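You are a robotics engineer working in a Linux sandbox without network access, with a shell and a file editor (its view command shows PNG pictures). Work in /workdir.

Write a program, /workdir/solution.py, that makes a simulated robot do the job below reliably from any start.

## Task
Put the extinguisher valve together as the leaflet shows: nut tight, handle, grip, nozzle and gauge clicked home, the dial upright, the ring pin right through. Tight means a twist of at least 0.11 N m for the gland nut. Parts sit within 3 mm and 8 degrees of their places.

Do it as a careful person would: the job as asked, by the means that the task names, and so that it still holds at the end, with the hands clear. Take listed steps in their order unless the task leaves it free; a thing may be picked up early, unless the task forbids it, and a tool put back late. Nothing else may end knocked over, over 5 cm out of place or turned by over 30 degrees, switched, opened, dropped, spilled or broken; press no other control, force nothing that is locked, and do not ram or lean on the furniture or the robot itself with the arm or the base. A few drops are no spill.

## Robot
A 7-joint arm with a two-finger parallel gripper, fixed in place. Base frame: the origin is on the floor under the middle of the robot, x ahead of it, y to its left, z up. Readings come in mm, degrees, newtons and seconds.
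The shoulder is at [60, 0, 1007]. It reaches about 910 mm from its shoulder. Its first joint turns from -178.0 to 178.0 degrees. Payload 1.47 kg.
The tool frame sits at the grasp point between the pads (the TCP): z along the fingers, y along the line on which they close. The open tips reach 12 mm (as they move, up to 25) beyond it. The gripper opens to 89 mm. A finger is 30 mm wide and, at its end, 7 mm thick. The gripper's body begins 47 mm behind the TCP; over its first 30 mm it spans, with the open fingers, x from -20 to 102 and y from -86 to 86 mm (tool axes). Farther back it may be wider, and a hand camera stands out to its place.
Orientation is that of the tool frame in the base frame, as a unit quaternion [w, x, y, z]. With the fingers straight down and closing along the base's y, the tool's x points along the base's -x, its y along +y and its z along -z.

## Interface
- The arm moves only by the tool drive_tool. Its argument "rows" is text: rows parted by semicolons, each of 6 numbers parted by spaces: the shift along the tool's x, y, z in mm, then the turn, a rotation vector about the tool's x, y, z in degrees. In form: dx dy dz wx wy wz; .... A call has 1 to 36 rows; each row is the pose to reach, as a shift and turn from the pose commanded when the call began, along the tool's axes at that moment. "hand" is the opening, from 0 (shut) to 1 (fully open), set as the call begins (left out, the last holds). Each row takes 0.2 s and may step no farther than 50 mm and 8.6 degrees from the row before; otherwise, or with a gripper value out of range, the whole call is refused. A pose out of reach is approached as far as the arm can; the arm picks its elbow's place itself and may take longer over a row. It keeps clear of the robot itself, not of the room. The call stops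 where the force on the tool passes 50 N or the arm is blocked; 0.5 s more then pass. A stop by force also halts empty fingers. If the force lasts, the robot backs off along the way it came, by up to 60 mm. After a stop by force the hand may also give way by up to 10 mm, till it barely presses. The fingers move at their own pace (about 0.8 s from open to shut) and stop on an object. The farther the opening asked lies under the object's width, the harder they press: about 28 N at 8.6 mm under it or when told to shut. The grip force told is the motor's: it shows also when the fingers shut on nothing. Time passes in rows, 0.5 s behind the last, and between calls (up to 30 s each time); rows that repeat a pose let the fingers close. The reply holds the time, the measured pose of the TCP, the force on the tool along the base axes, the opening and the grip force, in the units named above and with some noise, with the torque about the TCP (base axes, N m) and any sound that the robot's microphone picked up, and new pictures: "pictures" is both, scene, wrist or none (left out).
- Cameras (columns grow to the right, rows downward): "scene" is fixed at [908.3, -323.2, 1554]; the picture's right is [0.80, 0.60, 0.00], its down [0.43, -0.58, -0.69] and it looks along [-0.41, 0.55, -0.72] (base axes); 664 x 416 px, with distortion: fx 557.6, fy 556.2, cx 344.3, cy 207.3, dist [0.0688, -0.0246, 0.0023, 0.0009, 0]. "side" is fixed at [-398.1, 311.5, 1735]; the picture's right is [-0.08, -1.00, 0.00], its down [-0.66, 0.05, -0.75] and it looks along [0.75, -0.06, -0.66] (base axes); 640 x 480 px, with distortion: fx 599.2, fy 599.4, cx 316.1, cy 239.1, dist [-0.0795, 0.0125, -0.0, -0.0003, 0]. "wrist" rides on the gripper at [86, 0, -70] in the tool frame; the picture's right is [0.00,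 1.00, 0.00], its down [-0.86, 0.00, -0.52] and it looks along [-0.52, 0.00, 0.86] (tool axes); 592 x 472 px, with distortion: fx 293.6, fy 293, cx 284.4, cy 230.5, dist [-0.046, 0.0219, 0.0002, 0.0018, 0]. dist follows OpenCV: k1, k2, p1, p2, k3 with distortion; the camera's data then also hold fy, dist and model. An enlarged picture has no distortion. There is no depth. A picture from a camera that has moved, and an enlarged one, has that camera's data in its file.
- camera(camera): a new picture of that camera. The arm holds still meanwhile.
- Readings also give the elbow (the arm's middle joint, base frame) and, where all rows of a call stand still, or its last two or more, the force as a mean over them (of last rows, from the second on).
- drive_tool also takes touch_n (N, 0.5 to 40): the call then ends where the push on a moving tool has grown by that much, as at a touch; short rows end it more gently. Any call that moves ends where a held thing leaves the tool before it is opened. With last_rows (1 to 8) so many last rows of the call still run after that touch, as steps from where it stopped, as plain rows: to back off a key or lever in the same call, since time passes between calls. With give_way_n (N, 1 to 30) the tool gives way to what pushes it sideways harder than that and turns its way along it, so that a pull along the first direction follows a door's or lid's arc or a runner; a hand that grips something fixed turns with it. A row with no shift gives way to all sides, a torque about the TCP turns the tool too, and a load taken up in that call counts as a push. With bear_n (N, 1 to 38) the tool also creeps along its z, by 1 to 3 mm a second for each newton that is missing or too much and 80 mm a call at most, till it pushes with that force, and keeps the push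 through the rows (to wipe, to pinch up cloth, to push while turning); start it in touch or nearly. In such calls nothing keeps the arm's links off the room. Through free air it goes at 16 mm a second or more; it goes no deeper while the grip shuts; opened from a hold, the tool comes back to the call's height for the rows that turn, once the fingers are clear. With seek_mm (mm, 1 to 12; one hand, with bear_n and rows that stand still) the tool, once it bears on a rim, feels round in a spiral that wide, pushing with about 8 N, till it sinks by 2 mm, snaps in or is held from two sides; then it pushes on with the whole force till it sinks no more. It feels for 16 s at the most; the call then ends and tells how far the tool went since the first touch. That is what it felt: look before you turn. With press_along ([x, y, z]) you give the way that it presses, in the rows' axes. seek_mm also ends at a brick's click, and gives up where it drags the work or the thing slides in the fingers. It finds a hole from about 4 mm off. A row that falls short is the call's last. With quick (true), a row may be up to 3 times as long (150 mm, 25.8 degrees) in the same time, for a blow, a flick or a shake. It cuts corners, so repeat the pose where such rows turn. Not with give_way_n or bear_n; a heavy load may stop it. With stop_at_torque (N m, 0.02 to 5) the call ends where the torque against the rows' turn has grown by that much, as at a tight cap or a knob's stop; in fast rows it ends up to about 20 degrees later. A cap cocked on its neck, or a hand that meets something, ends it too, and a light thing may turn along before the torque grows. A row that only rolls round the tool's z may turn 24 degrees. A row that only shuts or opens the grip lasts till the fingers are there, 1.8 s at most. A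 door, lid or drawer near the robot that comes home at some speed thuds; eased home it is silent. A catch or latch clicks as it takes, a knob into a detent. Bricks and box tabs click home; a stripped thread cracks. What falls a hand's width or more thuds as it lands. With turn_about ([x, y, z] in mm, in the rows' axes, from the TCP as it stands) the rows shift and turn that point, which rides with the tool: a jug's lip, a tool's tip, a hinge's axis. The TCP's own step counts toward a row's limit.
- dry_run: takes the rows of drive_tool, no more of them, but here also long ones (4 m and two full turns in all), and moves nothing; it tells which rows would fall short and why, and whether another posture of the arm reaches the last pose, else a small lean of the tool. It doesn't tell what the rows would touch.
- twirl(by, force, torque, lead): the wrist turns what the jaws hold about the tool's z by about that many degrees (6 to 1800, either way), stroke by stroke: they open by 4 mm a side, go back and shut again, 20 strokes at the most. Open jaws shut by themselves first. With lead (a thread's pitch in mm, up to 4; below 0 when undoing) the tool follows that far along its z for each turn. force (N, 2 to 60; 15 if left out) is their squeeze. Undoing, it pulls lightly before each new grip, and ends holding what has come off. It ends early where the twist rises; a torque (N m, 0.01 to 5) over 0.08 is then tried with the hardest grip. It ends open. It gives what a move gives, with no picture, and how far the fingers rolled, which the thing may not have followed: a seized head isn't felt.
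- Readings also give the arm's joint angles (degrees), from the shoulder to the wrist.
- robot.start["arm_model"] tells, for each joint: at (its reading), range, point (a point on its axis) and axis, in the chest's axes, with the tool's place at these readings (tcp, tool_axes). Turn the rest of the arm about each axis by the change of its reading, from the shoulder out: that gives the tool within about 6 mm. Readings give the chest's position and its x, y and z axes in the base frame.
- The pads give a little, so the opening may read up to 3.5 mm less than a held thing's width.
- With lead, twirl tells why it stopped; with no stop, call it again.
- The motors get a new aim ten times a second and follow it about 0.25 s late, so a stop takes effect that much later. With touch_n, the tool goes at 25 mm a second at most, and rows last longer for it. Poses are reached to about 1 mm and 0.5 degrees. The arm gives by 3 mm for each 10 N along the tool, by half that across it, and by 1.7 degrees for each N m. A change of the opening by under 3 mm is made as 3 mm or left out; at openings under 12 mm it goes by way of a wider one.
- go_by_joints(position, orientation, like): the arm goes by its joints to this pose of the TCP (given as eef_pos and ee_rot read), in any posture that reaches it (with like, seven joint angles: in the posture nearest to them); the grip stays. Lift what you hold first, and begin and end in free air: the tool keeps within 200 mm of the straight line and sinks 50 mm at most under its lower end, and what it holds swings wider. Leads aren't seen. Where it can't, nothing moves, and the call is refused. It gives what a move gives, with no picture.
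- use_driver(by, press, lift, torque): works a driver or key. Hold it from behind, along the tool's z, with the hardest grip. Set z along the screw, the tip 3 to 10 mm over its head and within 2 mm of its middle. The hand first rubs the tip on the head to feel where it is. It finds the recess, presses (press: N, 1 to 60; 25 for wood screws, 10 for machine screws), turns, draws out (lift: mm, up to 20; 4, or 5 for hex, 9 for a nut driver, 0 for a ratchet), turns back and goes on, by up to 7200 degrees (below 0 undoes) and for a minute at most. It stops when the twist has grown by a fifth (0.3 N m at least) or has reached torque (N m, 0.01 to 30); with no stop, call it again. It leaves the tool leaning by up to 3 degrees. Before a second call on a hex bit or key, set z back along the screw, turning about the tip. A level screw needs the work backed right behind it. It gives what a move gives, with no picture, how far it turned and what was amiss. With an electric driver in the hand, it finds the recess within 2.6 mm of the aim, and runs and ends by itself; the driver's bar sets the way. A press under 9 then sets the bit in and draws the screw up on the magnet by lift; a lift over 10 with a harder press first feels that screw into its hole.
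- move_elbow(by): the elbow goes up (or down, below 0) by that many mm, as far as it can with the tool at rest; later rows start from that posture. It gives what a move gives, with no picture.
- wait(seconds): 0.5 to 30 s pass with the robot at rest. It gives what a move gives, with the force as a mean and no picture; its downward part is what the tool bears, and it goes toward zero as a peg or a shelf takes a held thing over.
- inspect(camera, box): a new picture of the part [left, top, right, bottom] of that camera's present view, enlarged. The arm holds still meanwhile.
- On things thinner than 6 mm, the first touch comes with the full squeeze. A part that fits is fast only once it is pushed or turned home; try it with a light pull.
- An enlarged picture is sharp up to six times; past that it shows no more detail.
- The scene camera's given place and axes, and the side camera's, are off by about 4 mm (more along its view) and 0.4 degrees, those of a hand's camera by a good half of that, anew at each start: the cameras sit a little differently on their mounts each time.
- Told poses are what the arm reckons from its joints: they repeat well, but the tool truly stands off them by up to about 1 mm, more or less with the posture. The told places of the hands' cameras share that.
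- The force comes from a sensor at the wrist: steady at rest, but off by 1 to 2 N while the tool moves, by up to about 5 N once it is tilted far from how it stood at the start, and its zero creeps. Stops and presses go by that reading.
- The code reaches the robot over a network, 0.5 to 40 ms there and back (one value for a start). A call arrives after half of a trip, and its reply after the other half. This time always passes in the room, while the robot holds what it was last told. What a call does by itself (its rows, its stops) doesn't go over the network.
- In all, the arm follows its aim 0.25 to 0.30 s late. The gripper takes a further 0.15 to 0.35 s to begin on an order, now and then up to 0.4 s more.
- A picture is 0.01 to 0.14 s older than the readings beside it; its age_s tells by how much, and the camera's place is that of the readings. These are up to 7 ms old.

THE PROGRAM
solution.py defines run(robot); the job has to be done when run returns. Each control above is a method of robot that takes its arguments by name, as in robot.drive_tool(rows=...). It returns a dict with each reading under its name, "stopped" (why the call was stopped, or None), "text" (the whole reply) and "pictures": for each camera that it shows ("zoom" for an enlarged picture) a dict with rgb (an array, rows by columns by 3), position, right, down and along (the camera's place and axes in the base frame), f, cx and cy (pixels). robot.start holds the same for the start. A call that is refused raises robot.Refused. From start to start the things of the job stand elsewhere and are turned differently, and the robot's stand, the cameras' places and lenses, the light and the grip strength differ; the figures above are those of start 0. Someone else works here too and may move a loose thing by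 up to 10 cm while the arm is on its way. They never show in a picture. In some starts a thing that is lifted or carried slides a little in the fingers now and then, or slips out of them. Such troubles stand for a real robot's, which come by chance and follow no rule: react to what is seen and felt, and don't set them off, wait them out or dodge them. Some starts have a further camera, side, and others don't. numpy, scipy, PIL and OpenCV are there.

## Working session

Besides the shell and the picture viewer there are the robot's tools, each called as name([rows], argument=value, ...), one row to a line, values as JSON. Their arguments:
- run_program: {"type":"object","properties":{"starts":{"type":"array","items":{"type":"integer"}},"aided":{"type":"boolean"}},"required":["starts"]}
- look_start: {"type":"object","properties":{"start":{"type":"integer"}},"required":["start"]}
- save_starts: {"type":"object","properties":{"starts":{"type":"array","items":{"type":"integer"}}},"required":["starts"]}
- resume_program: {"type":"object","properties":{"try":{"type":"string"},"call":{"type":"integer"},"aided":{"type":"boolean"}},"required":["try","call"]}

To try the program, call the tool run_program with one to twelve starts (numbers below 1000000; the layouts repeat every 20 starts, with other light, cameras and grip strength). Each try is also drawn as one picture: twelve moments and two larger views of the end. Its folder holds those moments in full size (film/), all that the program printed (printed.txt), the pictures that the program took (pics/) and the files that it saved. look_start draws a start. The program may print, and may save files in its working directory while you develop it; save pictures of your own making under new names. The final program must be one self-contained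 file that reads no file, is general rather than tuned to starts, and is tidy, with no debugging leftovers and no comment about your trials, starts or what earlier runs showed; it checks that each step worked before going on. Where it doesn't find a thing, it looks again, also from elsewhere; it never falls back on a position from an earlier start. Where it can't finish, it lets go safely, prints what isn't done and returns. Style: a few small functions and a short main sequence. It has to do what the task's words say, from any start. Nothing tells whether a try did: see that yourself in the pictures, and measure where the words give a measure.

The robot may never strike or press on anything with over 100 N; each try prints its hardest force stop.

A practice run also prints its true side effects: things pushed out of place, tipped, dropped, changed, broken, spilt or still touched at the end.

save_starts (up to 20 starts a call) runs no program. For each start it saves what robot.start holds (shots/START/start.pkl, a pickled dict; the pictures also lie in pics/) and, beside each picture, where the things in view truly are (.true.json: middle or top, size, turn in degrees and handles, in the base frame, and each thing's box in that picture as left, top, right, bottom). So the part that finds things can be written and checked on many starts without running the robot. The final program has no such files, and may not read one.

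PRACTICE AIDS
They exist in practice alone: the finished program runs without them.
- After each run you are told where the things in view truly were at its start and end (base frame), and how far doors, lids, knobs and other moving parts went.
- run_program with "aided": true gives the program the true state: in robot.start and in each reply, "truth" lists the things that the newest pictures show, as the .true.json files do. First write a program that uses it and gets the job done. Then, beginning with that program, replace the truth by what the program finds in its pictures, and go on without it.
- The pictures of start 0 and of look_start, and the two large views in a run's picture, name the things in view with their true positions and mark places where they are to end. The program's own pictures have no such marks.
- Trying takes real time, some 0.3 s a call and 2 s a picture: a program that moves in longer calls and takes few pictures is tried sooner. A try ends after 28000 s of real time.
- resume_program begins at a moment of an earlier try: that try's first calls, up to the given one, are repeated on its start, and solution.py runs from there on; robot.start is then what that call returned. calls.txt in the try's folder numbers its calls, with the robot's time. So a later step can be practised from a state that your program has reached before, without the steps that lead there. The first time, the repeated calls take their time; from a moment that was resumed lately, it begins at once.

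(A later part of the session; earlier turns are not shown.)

```bash
cd /workdir; ls; wc -l src/*
```

```text
__pycache__
dev
pics
runs
shots
solution.py
src
start0
v
  244 src/1_geometry.py
  130 src/2_models.py
  247 src/3_vision.py
  171 src/4_arm.py
  131 src/5_parts.py
  122 src/6_cell.py
  214 src/7_find.py
  109 src/8_plan.py
  271 src/9_job.py
 1639 total
```

```bash
cd /workdir; cat src/1_*.py src/2_*.py src/3_*.py
```

```text
"""Assemble the extinguisher valve in the leaflet's order.

Every thing is a small solid model, found by matching its edges in pictures of the wrist camera.
Grasps are chosen by checking the hand against those models and against the arm's reach.
Lengths are in mm, angles in degrees, poses are 4 x 4 matrices in the robot's base frame.
"""
from contextlib import suppress
from copy import copy
from dataclasses import dataclass, replace
from functools import cached_property, lru_cache, partial
from itertools import chain, product

import cv2
import numpy as np
from scipy.linalg import block_diag
from scipy.optimize import linear_sum_assignment
from scipy.spatial import ConvexHull
from scipy.spatial.transform import Rotation

X, Y, Z = np.eye(3)
SAME = np.eye(4)
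COLOURS = ("blue", "red", "green", "gold", "dark", "bright", "wood")


class Trouble(Exception):
    """A step did not work out."""


class Refusal(Trouble):
    """The robot would not make a move."""


class Lost(Trouble):
    """Trying the step again would not help."""


# ---------------------------------------------------------------- poses

def norm(v):
    return np.sqrt(np.square(v).sum(-1))


def unit(v):
    return np.asarray(v, float) / (norm(v)[..., None] + 1e-12)


def pose(R=np.eye(3), p=(0, 0, 0)):
    T = np.eye(4)
    T[:3, :3], T[:3, 3] = R, p
    return T


def shift(v):
    return pose(p=v)


def nudge(d):
    """Pose from a shift and a rotation vector."""
    return pose(Rotation.from_rotvec(d[3:], degrees=True).as_matrix(), d[:3])


def twist(T):
    """Shift and rotation vector of a pose."""
    return np.r_[T[:3, 3], Rotation.from_matrix(T[:3, :3]).as_rotvec(degrees=True)]


def turn(axis, angle):
    return nudge(np.r_[0, 0, 0, unit(axis) * angle])


def frame(z, x, p=(0, 0, 0)):
    z = unit(z)
    y = unit(np.cross(z, x))
    return pose(np.column_stack([np.cross(y, z), y, z]), p)


def inv(T):
    return pose(T[:3, :3].T, -T[:3, :3].T @ T[:3, 3])


def apply(T, points):
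    return np.asarray(points) @ T[:3, :3].T + T[:3, 3]


def heading(azimuth, elevation=0):
    a, e = np.radians([azimuth, elevation])
    return np.array([np.cos(a) * np.cos(e), np.sin(a) * np.cos(e), np.sin(e)])


def angle(a, b):
    return np.degrees(np.arccos(np.clip(np.dot(unit(a), unit(b)), -1, 1)))


def spins(step, end=360):
    return [turn(Z, a) for a in np.arange(0, end, step)]


def around(axis, count):
    F = frame(axis, np.eye(3)[np.argmin(np.abs(axis))])
    a = (np.arange(count) + .5) * 2 * np.pi / count
    return np.outer(np.cos(a), F[:3, 0]) + np.outer(np.sin(a), F[:3, 1])


def grid(xs, ys, z=0.):
    return np.array([(x, y, z) for x in xs for y in ys], float)


# ---------------------------------------------------------------- solid models

def rect(x0, x1, y0, y1, bevel=0):
    if not bevel:
        return [(x0, y0), (x1, y0), (x1, y1), (x0, y1)]
    return [(x0 + bevel, y0), (x1 - bevel, y0), (x1, y0 + bevel), (x1, y1 - bevel),
            (x1 - bevel, y1), (x0 + bevel, y1), (x0, y1 - bevel), (x0, y0 + bevel)]


class Shape:
    """Convex solids with the edges and colours that a camera sees of them."""

    def __init__(self, pitch=1.5):
        self.pitch = pitch
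        self.edges = np.zeros((0, 8))      # point, tangent, radius of a round outline, its slope
        self.cloud = np.zeros((0, 3))
        self.solids = []
        self.painted, self.colours = np.zeros((0, 3)), np.zeros(0, int)

    def add(self, points, tangent, radius=0., slope=0.):
        for side in (1, -1) if np.any(radius) else (1,):
            one = side * np.ones(len(points))
            rows = np.column_stack([points, np.broadcast_to(tangent, points.shape), one * radius, one * slope])
            self.edges = np.vstack([self.edges, rows])

    def line(self, a, b, r0=0., r1=0.):
        a, b = np.array(a, float), np.array(b, float)
        count = int(norm(b - a) / self.pitch)
        t = (np.arange(count) + .5) / max(count, 1)
        self.add(a + np.outer(t, b - a), unit(b - a), r0 + t * (r1 - r0), (r1 - r0) / norm(b - a))
        return self

    def path(self, *points):
            self.line(a, b)
        return self

    def circle(self, centre, axis, radius, tube=0.):
        out = around(axis, max(12, int(2 * np.pi * radius / self.pitch)))
        self.add(centre + radius * out, np.cross(axis, out), tube)
        if tube:
            self.cloud = np.vstack([self.cloud] + [centre + radius * out + tube * d for d in (out, axis, -axis)])
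        return self

    def solid(self, foot, top):
        planes = ConvexHull(np.vstack([foot, top])).equations
        self.solids.append(planes[np.unique(planes.round(3), axis=0, return_index=True)[1]])
        ends = [(c, np.roll(c, 1, 0)) for c in (foot, top)] + [(foot, top)]
        lines = [np.linspace(a, b, int(norm(b - a) / (2.5 * self.pitch)) + 1, endpoint=False)
                 for starts, stops in ends for a, b in zip(starts, stops)]
        self.cloud = np.vstack([self.cloud, (foot + top).mean(0) / 2] + lines)

    def prism(self, outline, low, high, axis=2):
        foot, top = (np.insert(np.array(outline, float), axis, v, axis=1) for v in (low, high))
        self.solid(foot, top)
        self.path(*foot, foot[0]).path(*top, top[0])
        for a, b in zip(foot, top):
            self.line(a, b)
        return self

    def cone(self, z0, r0, z1, r1, rims=(0, 1), origin=(0, 0, 0), axis=Z):
        ends = [(origin + axis * z0, r0), (origin + axis * z1, r1)]
        self.solid(*(c + r * around(axis, 14) for c, r in ends))
        self.line(ends[0][0], ends[1][0], r0, r1)
        for i in rims:
            self.circle(ends[i][0], axis, ends[i][1])
        return self

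    def paint(self, colour, points):
        self.painted = np.vstack([self.painted, points])
        self.colours = np.r_[self.colours, [COLOURS.index(colour)] * len(points)]
        return self

    @cached_property
    def planes(self):
        most = max(map(len, self.solids))
        return np.array([np.resize(s, (most, 4)) for s in self.solids], np.float32).transpose(1, 0, 2)

    @cached_property
    def middle(self):
        return (self.cloud.min(0) + self.cloud.max(0)) / 2

    @cached_property
    def radius(self):
        return norm(self.cloud - self.middle).max()

    def heights(self, points):
        """Height of each point over each face: faces x solids x points."""
        return self.planes[..., :3] @ points.T.astype(np.float32) + self.planes[..., 3:]

    def contains(self, points):
        return self.heights(points).max(0).min(0) < 0

    def distances(self, points, moves, within):
        """Least distance to the points, up to `within`, after each of some moves of them all."""
        reach = within + norm(moves).max()
        heights = self.heights(points[norm(points - self.middle) < self.radius + reach])
        solids, near = np.nonzero(heights.max(0) < reach)
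        rises = self.planes[..., :3] @ moves.T.astype(np.float32)
        return (heights[:, solids, near, None] + rises[:, solids]).max(0).min(0, initial=within)

    def hides(self, points, eye, shrink):
        start = self.heights(points) + shrink
        rate = self.heights(eye[None]) + shrink - start
        t = -start / np.where(np.abs(rate) < 1e-6, 1e-6, rate)
        enter = np.maximum(np.where(rate < 0, t, 0).max(0), 0)
        return (enter < np.where(rate >= 0, t, 1 - 18 / norm(eye - points)).min(0)).any(0)

    def outline(self, eye, most):
        edges = self.edges[np.linspace(0, len(self.edges) - 1, min(most, len(self.edges))).astype(int)]
        side = unit(np.cross(edges[:, 3:6], eye - edges[:, :3]))
        return edges[:, :3] + edges[:, 6:7] * side, edges[:, 3:6] + edges[:, 7:8] * side


def bottom(shape, T):
    return (shape.cloud @ T[2, :3]).min() + T[2, 3]


def foremost(shape, T, way):
    """The middle of what stands out farthest in a direction on a placed shape."""
    cloud = apply(T, shape.cloud)
    return cloud[cloud @ way > (cloud @ way).max() - 1].mean(0)


def clearances(shape, T, moves, others, within):
    """Least gap, up to `within`, between other placed shapes and a placed shape after each of some moves."""
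    gaps = np.full(len(moves), float(within))
    for other, U in others:
        D = inv(U) @ T
        if norm(apply(D, shape.middle) - other.middle) < shape.radius + other.radius + within + norm(moves).max():
            gaps = np.minimum(gaps, other.distances(apply(D, shape.cloud), moves @ U[:3, :3], within))
            gaps = np.minimum(gaps, shape.distances(apply(inv(D), other.cloud), -moves @ T[:3, :3], within))
    return gaps


def clearance(shape, T, others, within=30.):
    return clearances(shape, T, np.zeros((1, 3)), others, within)[0]
# ---------------------------------------------------------------- the hand and the things

FULL_OPENING = 89.
CAMERA = frame([-.5177, 0, .8555], Y, [86, 0, -70])


def tip_reach(opening):
    """How far the finger tips stand beyond the TCP: the fingers swing on links."""
    return np.sqrt(55 ** 2 - (opening / 2 - 8.8) ** 2) - 29.6


@lru_cache(None)
def hand_shape(opening, sweep=0):
    """The hand at an opening, with the room that its fingers take to open by `sweep` more."""
    shape, tip = Shape(4), tip_reach(opening)
    inner, outer, elbow = opening / 2, (opening + sweep) / 2, 52 + .385 * (opening + sweep)
    for k in (1, -1):
        shape.prism(rect(k * inner, k * (outer + 7), tip - 20, tip), -15, 15, 0)
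        link = [(inner, tip - 20), (outer + 13, tip - 20), (outer + 20, tip - 42), (elbow, -38), (elbow, -62), (inner, -62)]
        shape.prism([(k * y, z) for y, z in link], -16, 16, 0)
    shape.pitch = 10
    shape.prism([(-20, -47), (20, -47), (38, -140), (-38, -140)], -52, 52, 1)
    shape.prism(rect(-62, -25, -130, -85), -20, 20, 1)
    shape.prism([(70, -79), (102, -60), (116, -85), (86, -104)], -18, 18, 1)
    shape.prism([(90, -85), (98, -95), (38, -135), (30, -125)], -6, 6, 1)
    return shape.prism(rect(-50, 50, -50, 50, 29), -290, -140)


def body_shape():
    """The valve body on its jig: x towards the nozzle's port, the gauge's port towards -y."""
    shape = Shape(3).prism(rect(-49.6, 49.6, -39.7, 39.7), 0, 9.8).prism(rect(-71.9, 71.9, -11.9, 11.9), 0, 3.7)
    shape.pitch = 2
    shape.cone(10, 19, 35, 19, [1]).cone(35, 15.5, 45, 15.5, []).prism(rect(-20, 20, -18, 18, 3), 45, 77)
    shape.prism(rect(-15, 15, -14, 14, 1.5), 76, 87.5).cone(87, 11, 98.3, 11, [1]).circle(98.6 * Z, Z, 8.4)
    for axis, face in ((X, 30), (-Y, 28)):
        shape.cone(17, 9.5, face - .3, 9.5, [1], 60 * Z, axis).circle(60 * Z + (face - 1.4) * axis, axis, 4.8)
    shape.paint("blue", grid((-42, -25, 25, 42), (-15, 0, 15, 32), 10)).paint("blue", grid((-54, 54), (-8, 8), 4))
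    return shape.paint("gold", [(0, -17.5, 72), (19.5, 0, 72), (0, 17.5, 60), (-19.5, 0, 60), (13, 0, 88), (-13, 0, 88)])


def holder_shape():
    """The parts' holder, with a peg at both ends because they are hard to tell apart."""
    shape = Shape(4).prism(rect(-55, 55, -85, 85, 4), 0, 17.8)
    for k in (1, -1):
        shape.solid(*((30 * k, 60 * k, z) + 4 * around(Z, 8) for z in (17, 25)))
    return shape.paint("dark", grid((-47, 0, 47), (-77, -30, 30, 77), 18))


def leaflet_shape():
    """The leaflet on its stand, from the middle of its lower edge backwards."""
    shape = Shape(10).path((-210, 60, 105), (-210, 0, 0), (210, 0, 0), (210, 60, 105))
    shape.solid(*(np.array([(x, 0, 0), (x, 200, 0), (x, 165, 275), (x, 150, 275)]) for x in (-212, 212)))
    shape.paint("bright", grid(range(-200, 201, 25), (3,), 7))
    return shape.paint("wood", grid(range(-200, 201, 50), (-10,))).paint("wood", grid((-222, 222), (-5, 0, 5)))


def spring_shape():
    shape = Shape(1).cone(.5, 6.9, 23.5, 6.9).circle(.5 * Z, Z, 5.1).circle(23.5 * Z, Z, 5.1)
    shape.paint("bright", [6.9 * d + z * Z for z in (6, 12, 18) for d in around(Z, 10)])
    return shape.paint("bright", [6 * d + z * Z for z in (.5, 23.5) for d in around(Z, 8)])


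def stem_shape():
    shape = Shape(1).cone(0, 4, 9, 4, [0]).cone(9, 7.8, 12.4, 7.8).cone(12.4, 7.9, 16, 7.9, [1])
    shape.cone(16, 4, 42.7, 4, []).cone(42.7, 4, 44, 2.8, [1])
    shape.paint("dark", 7.8 * around(Z, 8) + 10.5 * Z)
    return shape.paint("gold", [4 * d + z * Z for z in (22, 30, 38) for d in around(Z, 8)])


def nut_shape():
    shape = Shape(1.2).cone(0, 13.3, 16, 13.3).circle(16 * Z, Z, 4.9).circle(0 * Z, Z, 10.8)
    return shape.paint("bright", [r * d + z * Z for r, z in ((9, 16), (13.3, 5), (13.3, 11), (12, 0)) for d in around(Z, 10)])


def bonnet_shape():
    """A part of the job next door that looks much like the nut."""
    shape = Shape(1.5).cone(0, 15.5, 18, 15.5).circle(18 * Z, Z, 4.2)
    return shape.paint("bright", 10 * around(Z, 8) + 18 * Z)


def handle_shape():
    shape = Shape(2).prism(rect(-20.9, 25, -18.6, 18.6), 0, 11.8).prism(rect(-89, -20.9, .5, 9.8), -9.4, 9.4, 1)
    cheek = [(-20.9, 11.8), (25, 11.8), (25, 48.3), (19.2, 54), (-15.1, 54), (-20.9, 48.3)]
    for k in (1, -1):
        shape.prism(cheek, 15.8 * k, 18.8 * k, 1).circle(np.array([-12, 18.8 * k, 42]), Y, 3)
        shape.paint("dark", [(x, 18.8 * k, z) for x in (-14, 2, 18) for z in (8, 28, 48)])
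        shape.paint("dark", [(x, 9.4 * k, 5) for x in range(-84, -25, 11)])
    shape.paint("dark", grid(range(-84, -25, 11), (0,), 10))
    return shape.cone(-16, 3, 16, 3, [], (20, 0, 46.5), Y)


def grip_shape():
    side = [(-107, 0), (8.6, 0), (8.6, 12), (4.8, 15.8), (-39, 15.8), (-104.6, 9.3), (-107, 5)]
    shape = Shape(2).prism(side, -13.8, 13.8, 1)
    for y in (-13.8, 13.8):
        shape.path((-3.6, y, 0), (-3.6, y, 3), (3.6, y, 3), (3.6, y, 0))
        shape.paint("red", [(x, y, 5) for x in range(-100, 0, 19)])
    for x in range(-100, 5, 20):
        shape.paint("red", grid((x,), (-9, 9), min(15.8, 19.7 + .1 * x))).paint("red", grid((x,), (-9, 9), 0))
    return shape


def pin_shape():
    shape = Shape(1.2).cone(0, 1.9, 45.3, 1.9, []).circle(59.5 * Z, Y, 12.8, 1.5)
    return shape.paint("gold", 12.8 * around(Y, 12) + 59.5 * Z)


def gauge_shape():
    """The dial faces +z, with the green field towards +y."""
    shape = Shape(1.2).cone(0, 3.3, 1.2, 4.5).cone(1.2, 4.5, 9, 4.5, [1])
    shape.cone(9, 13.5, 10.5, 15, [0]).cone(10.5, 15, 23.5, 15).cone(23.5, 15, 25, 13.6, [1])
    dial = 25 * Z
    shape.path(*(dial + 11.4 * heading(a) for a in np.linspace(20, 160, 19)))
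    for a in (20, 66.7, 113.3):
        shape.line(dial + 2.5 * heading(a), dial + 11 * heading(a))
    for colour, a in (("gold", 43), ("green", 90), ("red", 137)):
        shape.paint(colour, [dial + 8 * heading(a - 7), dial + 8 * heading(a + 7)])
    shape.paint("bright", [dial + 7 * heading(a) for a in (230, 270, 310)]).paint("bright", 15 * around(Z, 12) + 17 * Z)
    return shape.paint("gold", [*4.5 * around(Z, 6) + 4 * Z, 0 * Z]).paint("bright", 10 * around(Z, 4) + 9 * Z)


def nozzle_shape():
    shape = Shape(1.2).cone(0, 3.2, 1.2, 4.4, [0]).cone(1.2, 4.4, 9, 4.4, []).cone(9, 8, 19, 8, [0])
    shape.cone(19, 8, 20.8, 6.8, []).cone(20.8, 6.8, 55.2, 11.5, [1]).circle(55.2 * Z, Z, 9.7)
    return shape.paint("dark", [r * d + z * Z for z, r in ((14, 8), (30, 8.1), (40, 9.4), (50, 10.8)) for d in around(Z, 7)])


BODY, HOLDER, LEAFLET = body_shape(), holder_shape(), leaflet_shape()
UPRIGHT = Shape(4).cone(10, 19, 45, 19).prism(rect(-20, 30, -28, 18, 5), 45, 77).cone(77, 16, 99, 11)
SOCKETS = grid((-30, 30), (-60, 0, 60))


# ---------------------------------------------------------------- pictures

BINS = 8
WOOD = np.array([120, 100, 73])


def ramp(x, zero, one):
    return np.clip((x - zero) / (one - zero), 0, 1)


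def told_pose(picture):
    return frame(picture["along"], picture["right"], picture["position"])


class View:
    """An undistorted picture with its camera's pose and whatever of the hand may hide things in it."""

    def __init__(self, picture, mount=SAME, screens=(), wood=WOOD):
        self.rgb, self.f, self.centre = picture["rgb"], picture["f"], np.array([picture["cx"], picture["cy"]])
        if "dist" in picture:
            K = np.array([[self.f, 0, self.centre[0]], [0, self.f, self.centre[1]], [0, 0, 1]])
            self.rgb = cv2.undistort(self.rgb, K, np.array(picture["dist"], float))
        self.told = told_pose(picture)
        self.T = self.told @ mount
        self.screens, self.wood = list(screens), wood
        self.size = np.array(self.rgb.shape[1::-1])
        self.cache = {}

    @property
    def eye(self):
        return self.T[:3, 3]

    @property
    def lens(self):
        return np.array([[self.f, 0, self.centre[0]], [0, self.f, self.centre[1]], [0, 0, 1]]) @ self.T[:3, :3].T

    def project(self, points):
        local = (points - self.eye) @ self.T[:3, :3]
        return self.centre + self.f * local[..., :2] / np.maximum(local[..., 2:], 1), local[..., 2]

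    def covers(self, points, margin=3):
        uv = self.project(points)[0]
        return ((uv > margin) & (uv < self.size - 1 - margin)).all(-1)

    def sees(self, points, others=()):
        seen = self.covers(points)
        for shape, T in [*self.screens, *others]:
            seen[seen] = ~shape.hides(apply(inv(T), points[seen]), apply(inv(T), self.eye), -.7)
        return seen

    @cached_property
    def clear(self):
        """Map of the pixels that no screen takes up."""
        columns, rows = self.size // 8
        pixels = grid((np.arange(columns) + .5) * self.size[0] / columns, (np.arange(rows) + .5) * self.size[1] / rows, 1)
        seen = self.sees(self.eye + 900 * pixels @ np.linalg.inv(self.lens).T).reshape(columns, rows).T
        return cv2.resize(np.uint8(seen), (self.size + 1) // 2, interpolation=cv2.INTER_NEAREST)

    def read(self, image, points):
        """A map's values at the points, and 0 beyond its borders."""
        u, v = np.rint(self.project(points)[0] / 2).astype(int).T
        return image[np.clip(v, 0, image.shape[0] - 1), np.clip(u, 0, image.shape[1] - 1)] * self.covers(points)

    def on_plane(self, uv, z):
        ray = self.T[:3, :3] @ np.r_[(uv - self.centre) / self.f, 1]
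        return self.eye + ray * (z - self.eye[2]) / ray[2]

    def smooth(self, sigma, low=(0, 0), high=(None, None)):
        return cv2.GaussianBlur(np.sqrt(self.rgb[low[1]:high[1], low[0]:high[0]] + np.float32(8)), (0, 0), max(1, sigma))

    def sample(self, uv, sigma):
        low = np.maximum(uv.min((0, 1)) - 3 * sigma - 3, 0).astype(int)
        image = self.smooth(sigma, low, (uv.max((0, 1)) + 3 * sigma + 4).astype(int))
        return cv2.remap(image, np.float32(uv - low), None, cv2.INTER_LINEAR, borderMode=cv2.BORDER_REPLICATE)

    def colours(self):
        """How much each pixel looks like each of COLOURS, judged against the bench's wood."""
        r, g, b = np.log((self.smooth(1) ** 2 - 6) / np.float32(self.wood + 2)).transpose(2, 0, 1)
        blue, red, gold = ramp(b - r, .72, .92), ramp(r - g, .25, .55), ramp(g - b, .15, .4)
        grey = ramp(b - r, .25, .42) * (1 - blue)
        wood = ramp(b - r, .32, .2) * (1 - red) * (1 - gold)
        return [blue, red, ramp(g - r, .35, .6) * ramp(g - b, -.3, -.1), gold * (1 - red),
                grey * ramp(g, -.1, -.35), grey * ramp(g, -.35, -.1), wood]

    def evidence(self, slack):
        """Maps in per cent at half size: how near an edge of each direction lies, then how near each colour."""
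        slack = int(np.clip(round(1.5 ** round(np.log(slack) / np.log(1.5))), 2, 17))
        if slack not in self.cache:
            image = self.smooth(slack / 3)
            gx, gy = (cv2.Sobel(image, -1, *d) * max(1, slack / 3) / 8 for d in ((1, 0), (0, 1)))
            strength = ramp(np.sqrt((gx * gx + gy * gy).sum(2)), .05, .25)
            direction = np.arctan2(2 * (gx * gy).sum(2), (gx * gx - gy * gy).sum(2))
            disc = cv2.getStructuringElement(cv2.MORPH_ELLIPSE, (2 * (slack // 2) + 1,) * 2)
            edges = (strength * ramp(np.cos(direction - 2 * np.pi * k / BINS), .5, .9) for k in range(BINS))
            edges = np.array([cv2.GaussianBlur(cv2.dilate(m, disc), (0, 0), slack / 3)[::2, ::2] for m in edges])
            colours = [cv2.dilate(m, disc)[::2, ::2] for m in self.colours()]
            self.cache[slack] = np.int8(100 * np.concatenate([edges - .5 * np.roll(edges, BINS // 2, 0), colours]))
        return self.cache[slack]


def visible_edges(shape, T, view, most=2000):
    """Points of the edges that the shape turns to the camera, and the edges' normals in the picture."""
    eye = apply(inv(T), view.eye)
    points, tangents = shape.outline(eye, most)
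    front = ~shape.hides(points, eye, .3)
    points, tangents = apply(T, points[front]), tangents[front] @ T[:3, :3].T
    uv, depth = view.project(points)
    along = view.project(points + tangents)[0] - uv
    keep = norm(along) * depth / view.f > .25
    return points[keep], unit(along[keep])[:, ::-1] * [1, -1]


def match_edges(shape, T, view, reach, others):
    """For each visible edge point: its place, its plane's normal, the way to the picture's edge, that edge's strength."""
    points, normals = visible_edges(shape, T, view)
    seen = view.sees(points, others)
    points, normals = points[seen], normals[seen]
    if not len(points):
        return points, points, np.zeros(0), np.zeros(0)
    uv, depth = view.project(points)
    scale = view.f / np.median(depth)
    step = max(reach * scale, 2.5) / 8
    line = uv[:, None] + step * np.arange(-10, 11)[:, None] * normals[:, None]
    aside = max(1.5, .35 * scale) * normals[:, None, ::-1] * [1, -1]
    profile = view.sample(np.vstack([line - aside, line, line + aside]), .7 * step).reshape(3, -1, 21, 3).mean(0)
    slope = norm(profile[:, 2:] - profile[:, :-2]) * max(1, .7 * step) / (2 * step)
    before, here, after = slope[:, :-2], slope[:, 1:-1], slope[:, 2:]
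    peaks = (here > before) & (here >= after)
    best = (peaks * np.sqrt(here) * np.exp(-.7 * (np.arange(-8, 9) / 8) ** 2)).argmax(1)
    a, b, c, found = (v[np.arange(len(best)), best] for v in (before, here, after, peaks))
    offset = step * (best - 8 + np.clip(.5 * (a - c) / np.minimum(a - 2 * b + c, -1e-6), -.5, .5))
    planes = np.column_stack([normals, -(normals * (uv - view.centre)).sum(1) / view.f]) @ view.T[:3, :3].T
    return points, planes, offset * depth / view.f, found * ramp(b, .04, .24)


def motion_rows(points, planes, F):
    """How the points move along the plane normals under small shifts and turns of frame F."""
    n = planes @ F[:3, :3]
    return np.hstack([n, np.radians(np.cross(apply(inv(F), points), n))])


def fit(shape, T, views, play, others=(), axes=None, reaches=(2.5, 1.7, 1.2, .8, .5, .5), mount_play=None, tolerance=.4):
    """Refine a pose by its edges; `play` is its uncertainty along and about `axes` (else the base's, at its middle).

    Each of several views may be a little off by itself. With `mount_play` their common camera mount is refined too.
    Returns the pose and the share of edges found.
    """
    F = shift(apply(T, shape.middle)) if axes is None else axes
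    plays = np.r_[play, mount_play or [0] * 6, [.7 * (len(views) > 1)] * 2 * len(views)]
    prior = np.diag(.5 / np.maximum(plays, 1e-3)) ** 2
    start, moved, x = T, [copy(v) for v in views], np.zeros(len(plays))
    for reach in reaches:
        matches = [match_edges(shape, T, v, reach, others) for v in moved]
        cameras = [-motion_rows(*m[:2], v.T) for m, v in zip(matches, moved)]
        J = np.hstack([np.vstack([motion_rows(*m[:2], F) for m in matches]), np.vstack(cameras),
                       block_diag(*(rows[:, :2] for rows in cameras))])
        offset, strength = (np.concatenate([m[i] for m in matches]) for i in (2, 3))
        share = np.concatenate([np.full(len(m[2]), 16 / max(len(m[2]), 40)) for m in matches])
        step = np.zeros(len(x))
        for _ in range(6):
            weight = share * strength / (1 + ((offset - J @ step) / (reach / 3)) ** 2)
            step = np.linalg.solve(J.T * weight @ J + prior, J.T @ (weight * offset) - prior @ x)
        x += step
        T = F @ nudge(x[:6]) @ inv(F) @ start
        for view, given, own in zip(moved, views, x[12:].reshape(-1, 2)):
            view.T = given.T @ nudge(x[6:12]) @ shift([*own, 0])
    for view in views if mount_play else ():
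        view.T = view.T @ nudge(x[6:12])
    return T, (strength * (np.abs(offset - J @ step) < tolerance)).sum() / max(len(offset), 20)


def edge_marks(shape, T, view):
    """Edge points of a placed shape, and the evidence map in which each should score."""
    points, normals = visible_edges(shape, T, view, 150)
    return points, np.round(np.arctan2(normals[:, 1], normals[:, 0]) * BINS / np.pi).astype(int) % BINS


def colour_marks(shape, T, view):
    """Painted points of a placed shape and their maps. Bright metal mirrors the bench except near its top."""
    points = apply(T, shape.painted)
    mirroring = (shape.colours == COLOURS.index("bright")) & (points[:, 2] < points[:, 2].max() - 4)
    front = ~shape.hides(shape.painted, apply(inv(T), view.eye), .6) & ~mirroring
    return points[front], BINS + shape.colours[front]


def support(marks, shape, T, spots, views, slack):
    """How well the views bear out the marks of the shape at pose T, shifted to each of some close-lying spots."""
    middle, total, weight = spots.mean(0), np.zeros(len(spots)), np.zeros(len(spots))
    for view in views:
        points, kinds = marks(shape, shift(middle) @ T, view)
        if len(points):
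            maps = view.evidence(slack * view.f / norm(middle + T[:3, 3] - view.eye))
            rays, moves = (np.float32(view.lens @ p.T) for p in (points - view.eye, spots - middle))
            u, v, w = rays[:, None] + moves[..., None]
            u, v = u / (2 * w), v / (2 * w)
            inside = cv2.remap(view.clear, u, v, cv2.INTER_NEAREST)
            values = cv2.remap(maps.reshape(-1, maps.shape[2]), u, v + np.float32(kinds * maps.shape[1]), cv2.INTER_NEAREST)
            total += (values * inside).mean(1) / 100
            weight += inside.mean(1)
    return total / np.maximum(weight + .03, .8)


def matched(shape, T, views, play, others=(), axes=None, slack=2.4):
    """A pose fitted to the views, and how well its edges and colours then agree with them."""
    T, edges = fit(shape, T, views, play, others, axes, tolerance=slack / 4)
    colours = support(colour_marks, shape, pose(T[:3, :3]), T[None, :3, 3], views, slack / 2)[0]
    return T, .65 * edges + .35 * colours * ramp(edges, .1, .4)


def best_match(shape, starts, views, play, others=(), axes=None):
    """The best match from several starting poses. That from the first stands unless another is clearly better."""
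    matches = [matched(shape, T, views, play, others, axes) for T in starts]
    return max(matches, key=lambda match: match[1] + .06 * (match is matches[0]))


def scores(shape, T, spots, views, slack):
    """Edges and colours together; the edges are tried only where the colours fit."""
    marks = support(colour_marks, shape, T, spots, views, slack) / 3
    likely = marks > .15
    if likely.any():
        marks[likely] += support(edge_marks, shape, T, spots[likely], views, slack) * 2 / 3
    return marks


def search(shape, poses, spots, views, slack, count=6):
    """The best few distinct placements among the poses shifted to the spots, as (score, pose)."""
    if not len(spots):
        return []
    found = []
    tiles = np.unique(np.floor((spots[:, :2] - spots[:, :2].min(0)) / 80), axis=0, return_inverse=True)[1].ravel()
    for near in (spots[tiles == tile] for tile in range(tiles.max() + 1)):
        middle = near.mean(0) + 15 * Z
        facing = sorted(views, key=lambda v: angle(middle - v.eye, v.T[:3, 2]) + 40 * (1 - v.read(v.clear, near + 15 * Z).mean()))
        for T in poses:
            marks = scores(shape, T, near, facing[:3 + int(shape.radius > 200)], slack)
            found += [(marks[i], shift(near[i]) @ T) for i in np.argsort(-marks)[:6] if marks[i] > .3]
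    best = []
    for mark, T in sorted(found, key=lambda f: -f[0]):
        if all(norm(apply(T, shape.middle) - apply(U, shape.middle)) > 15 for _, U in best):
            best.append((mark, T))
            if len(best) == count:
                break
    return best
```

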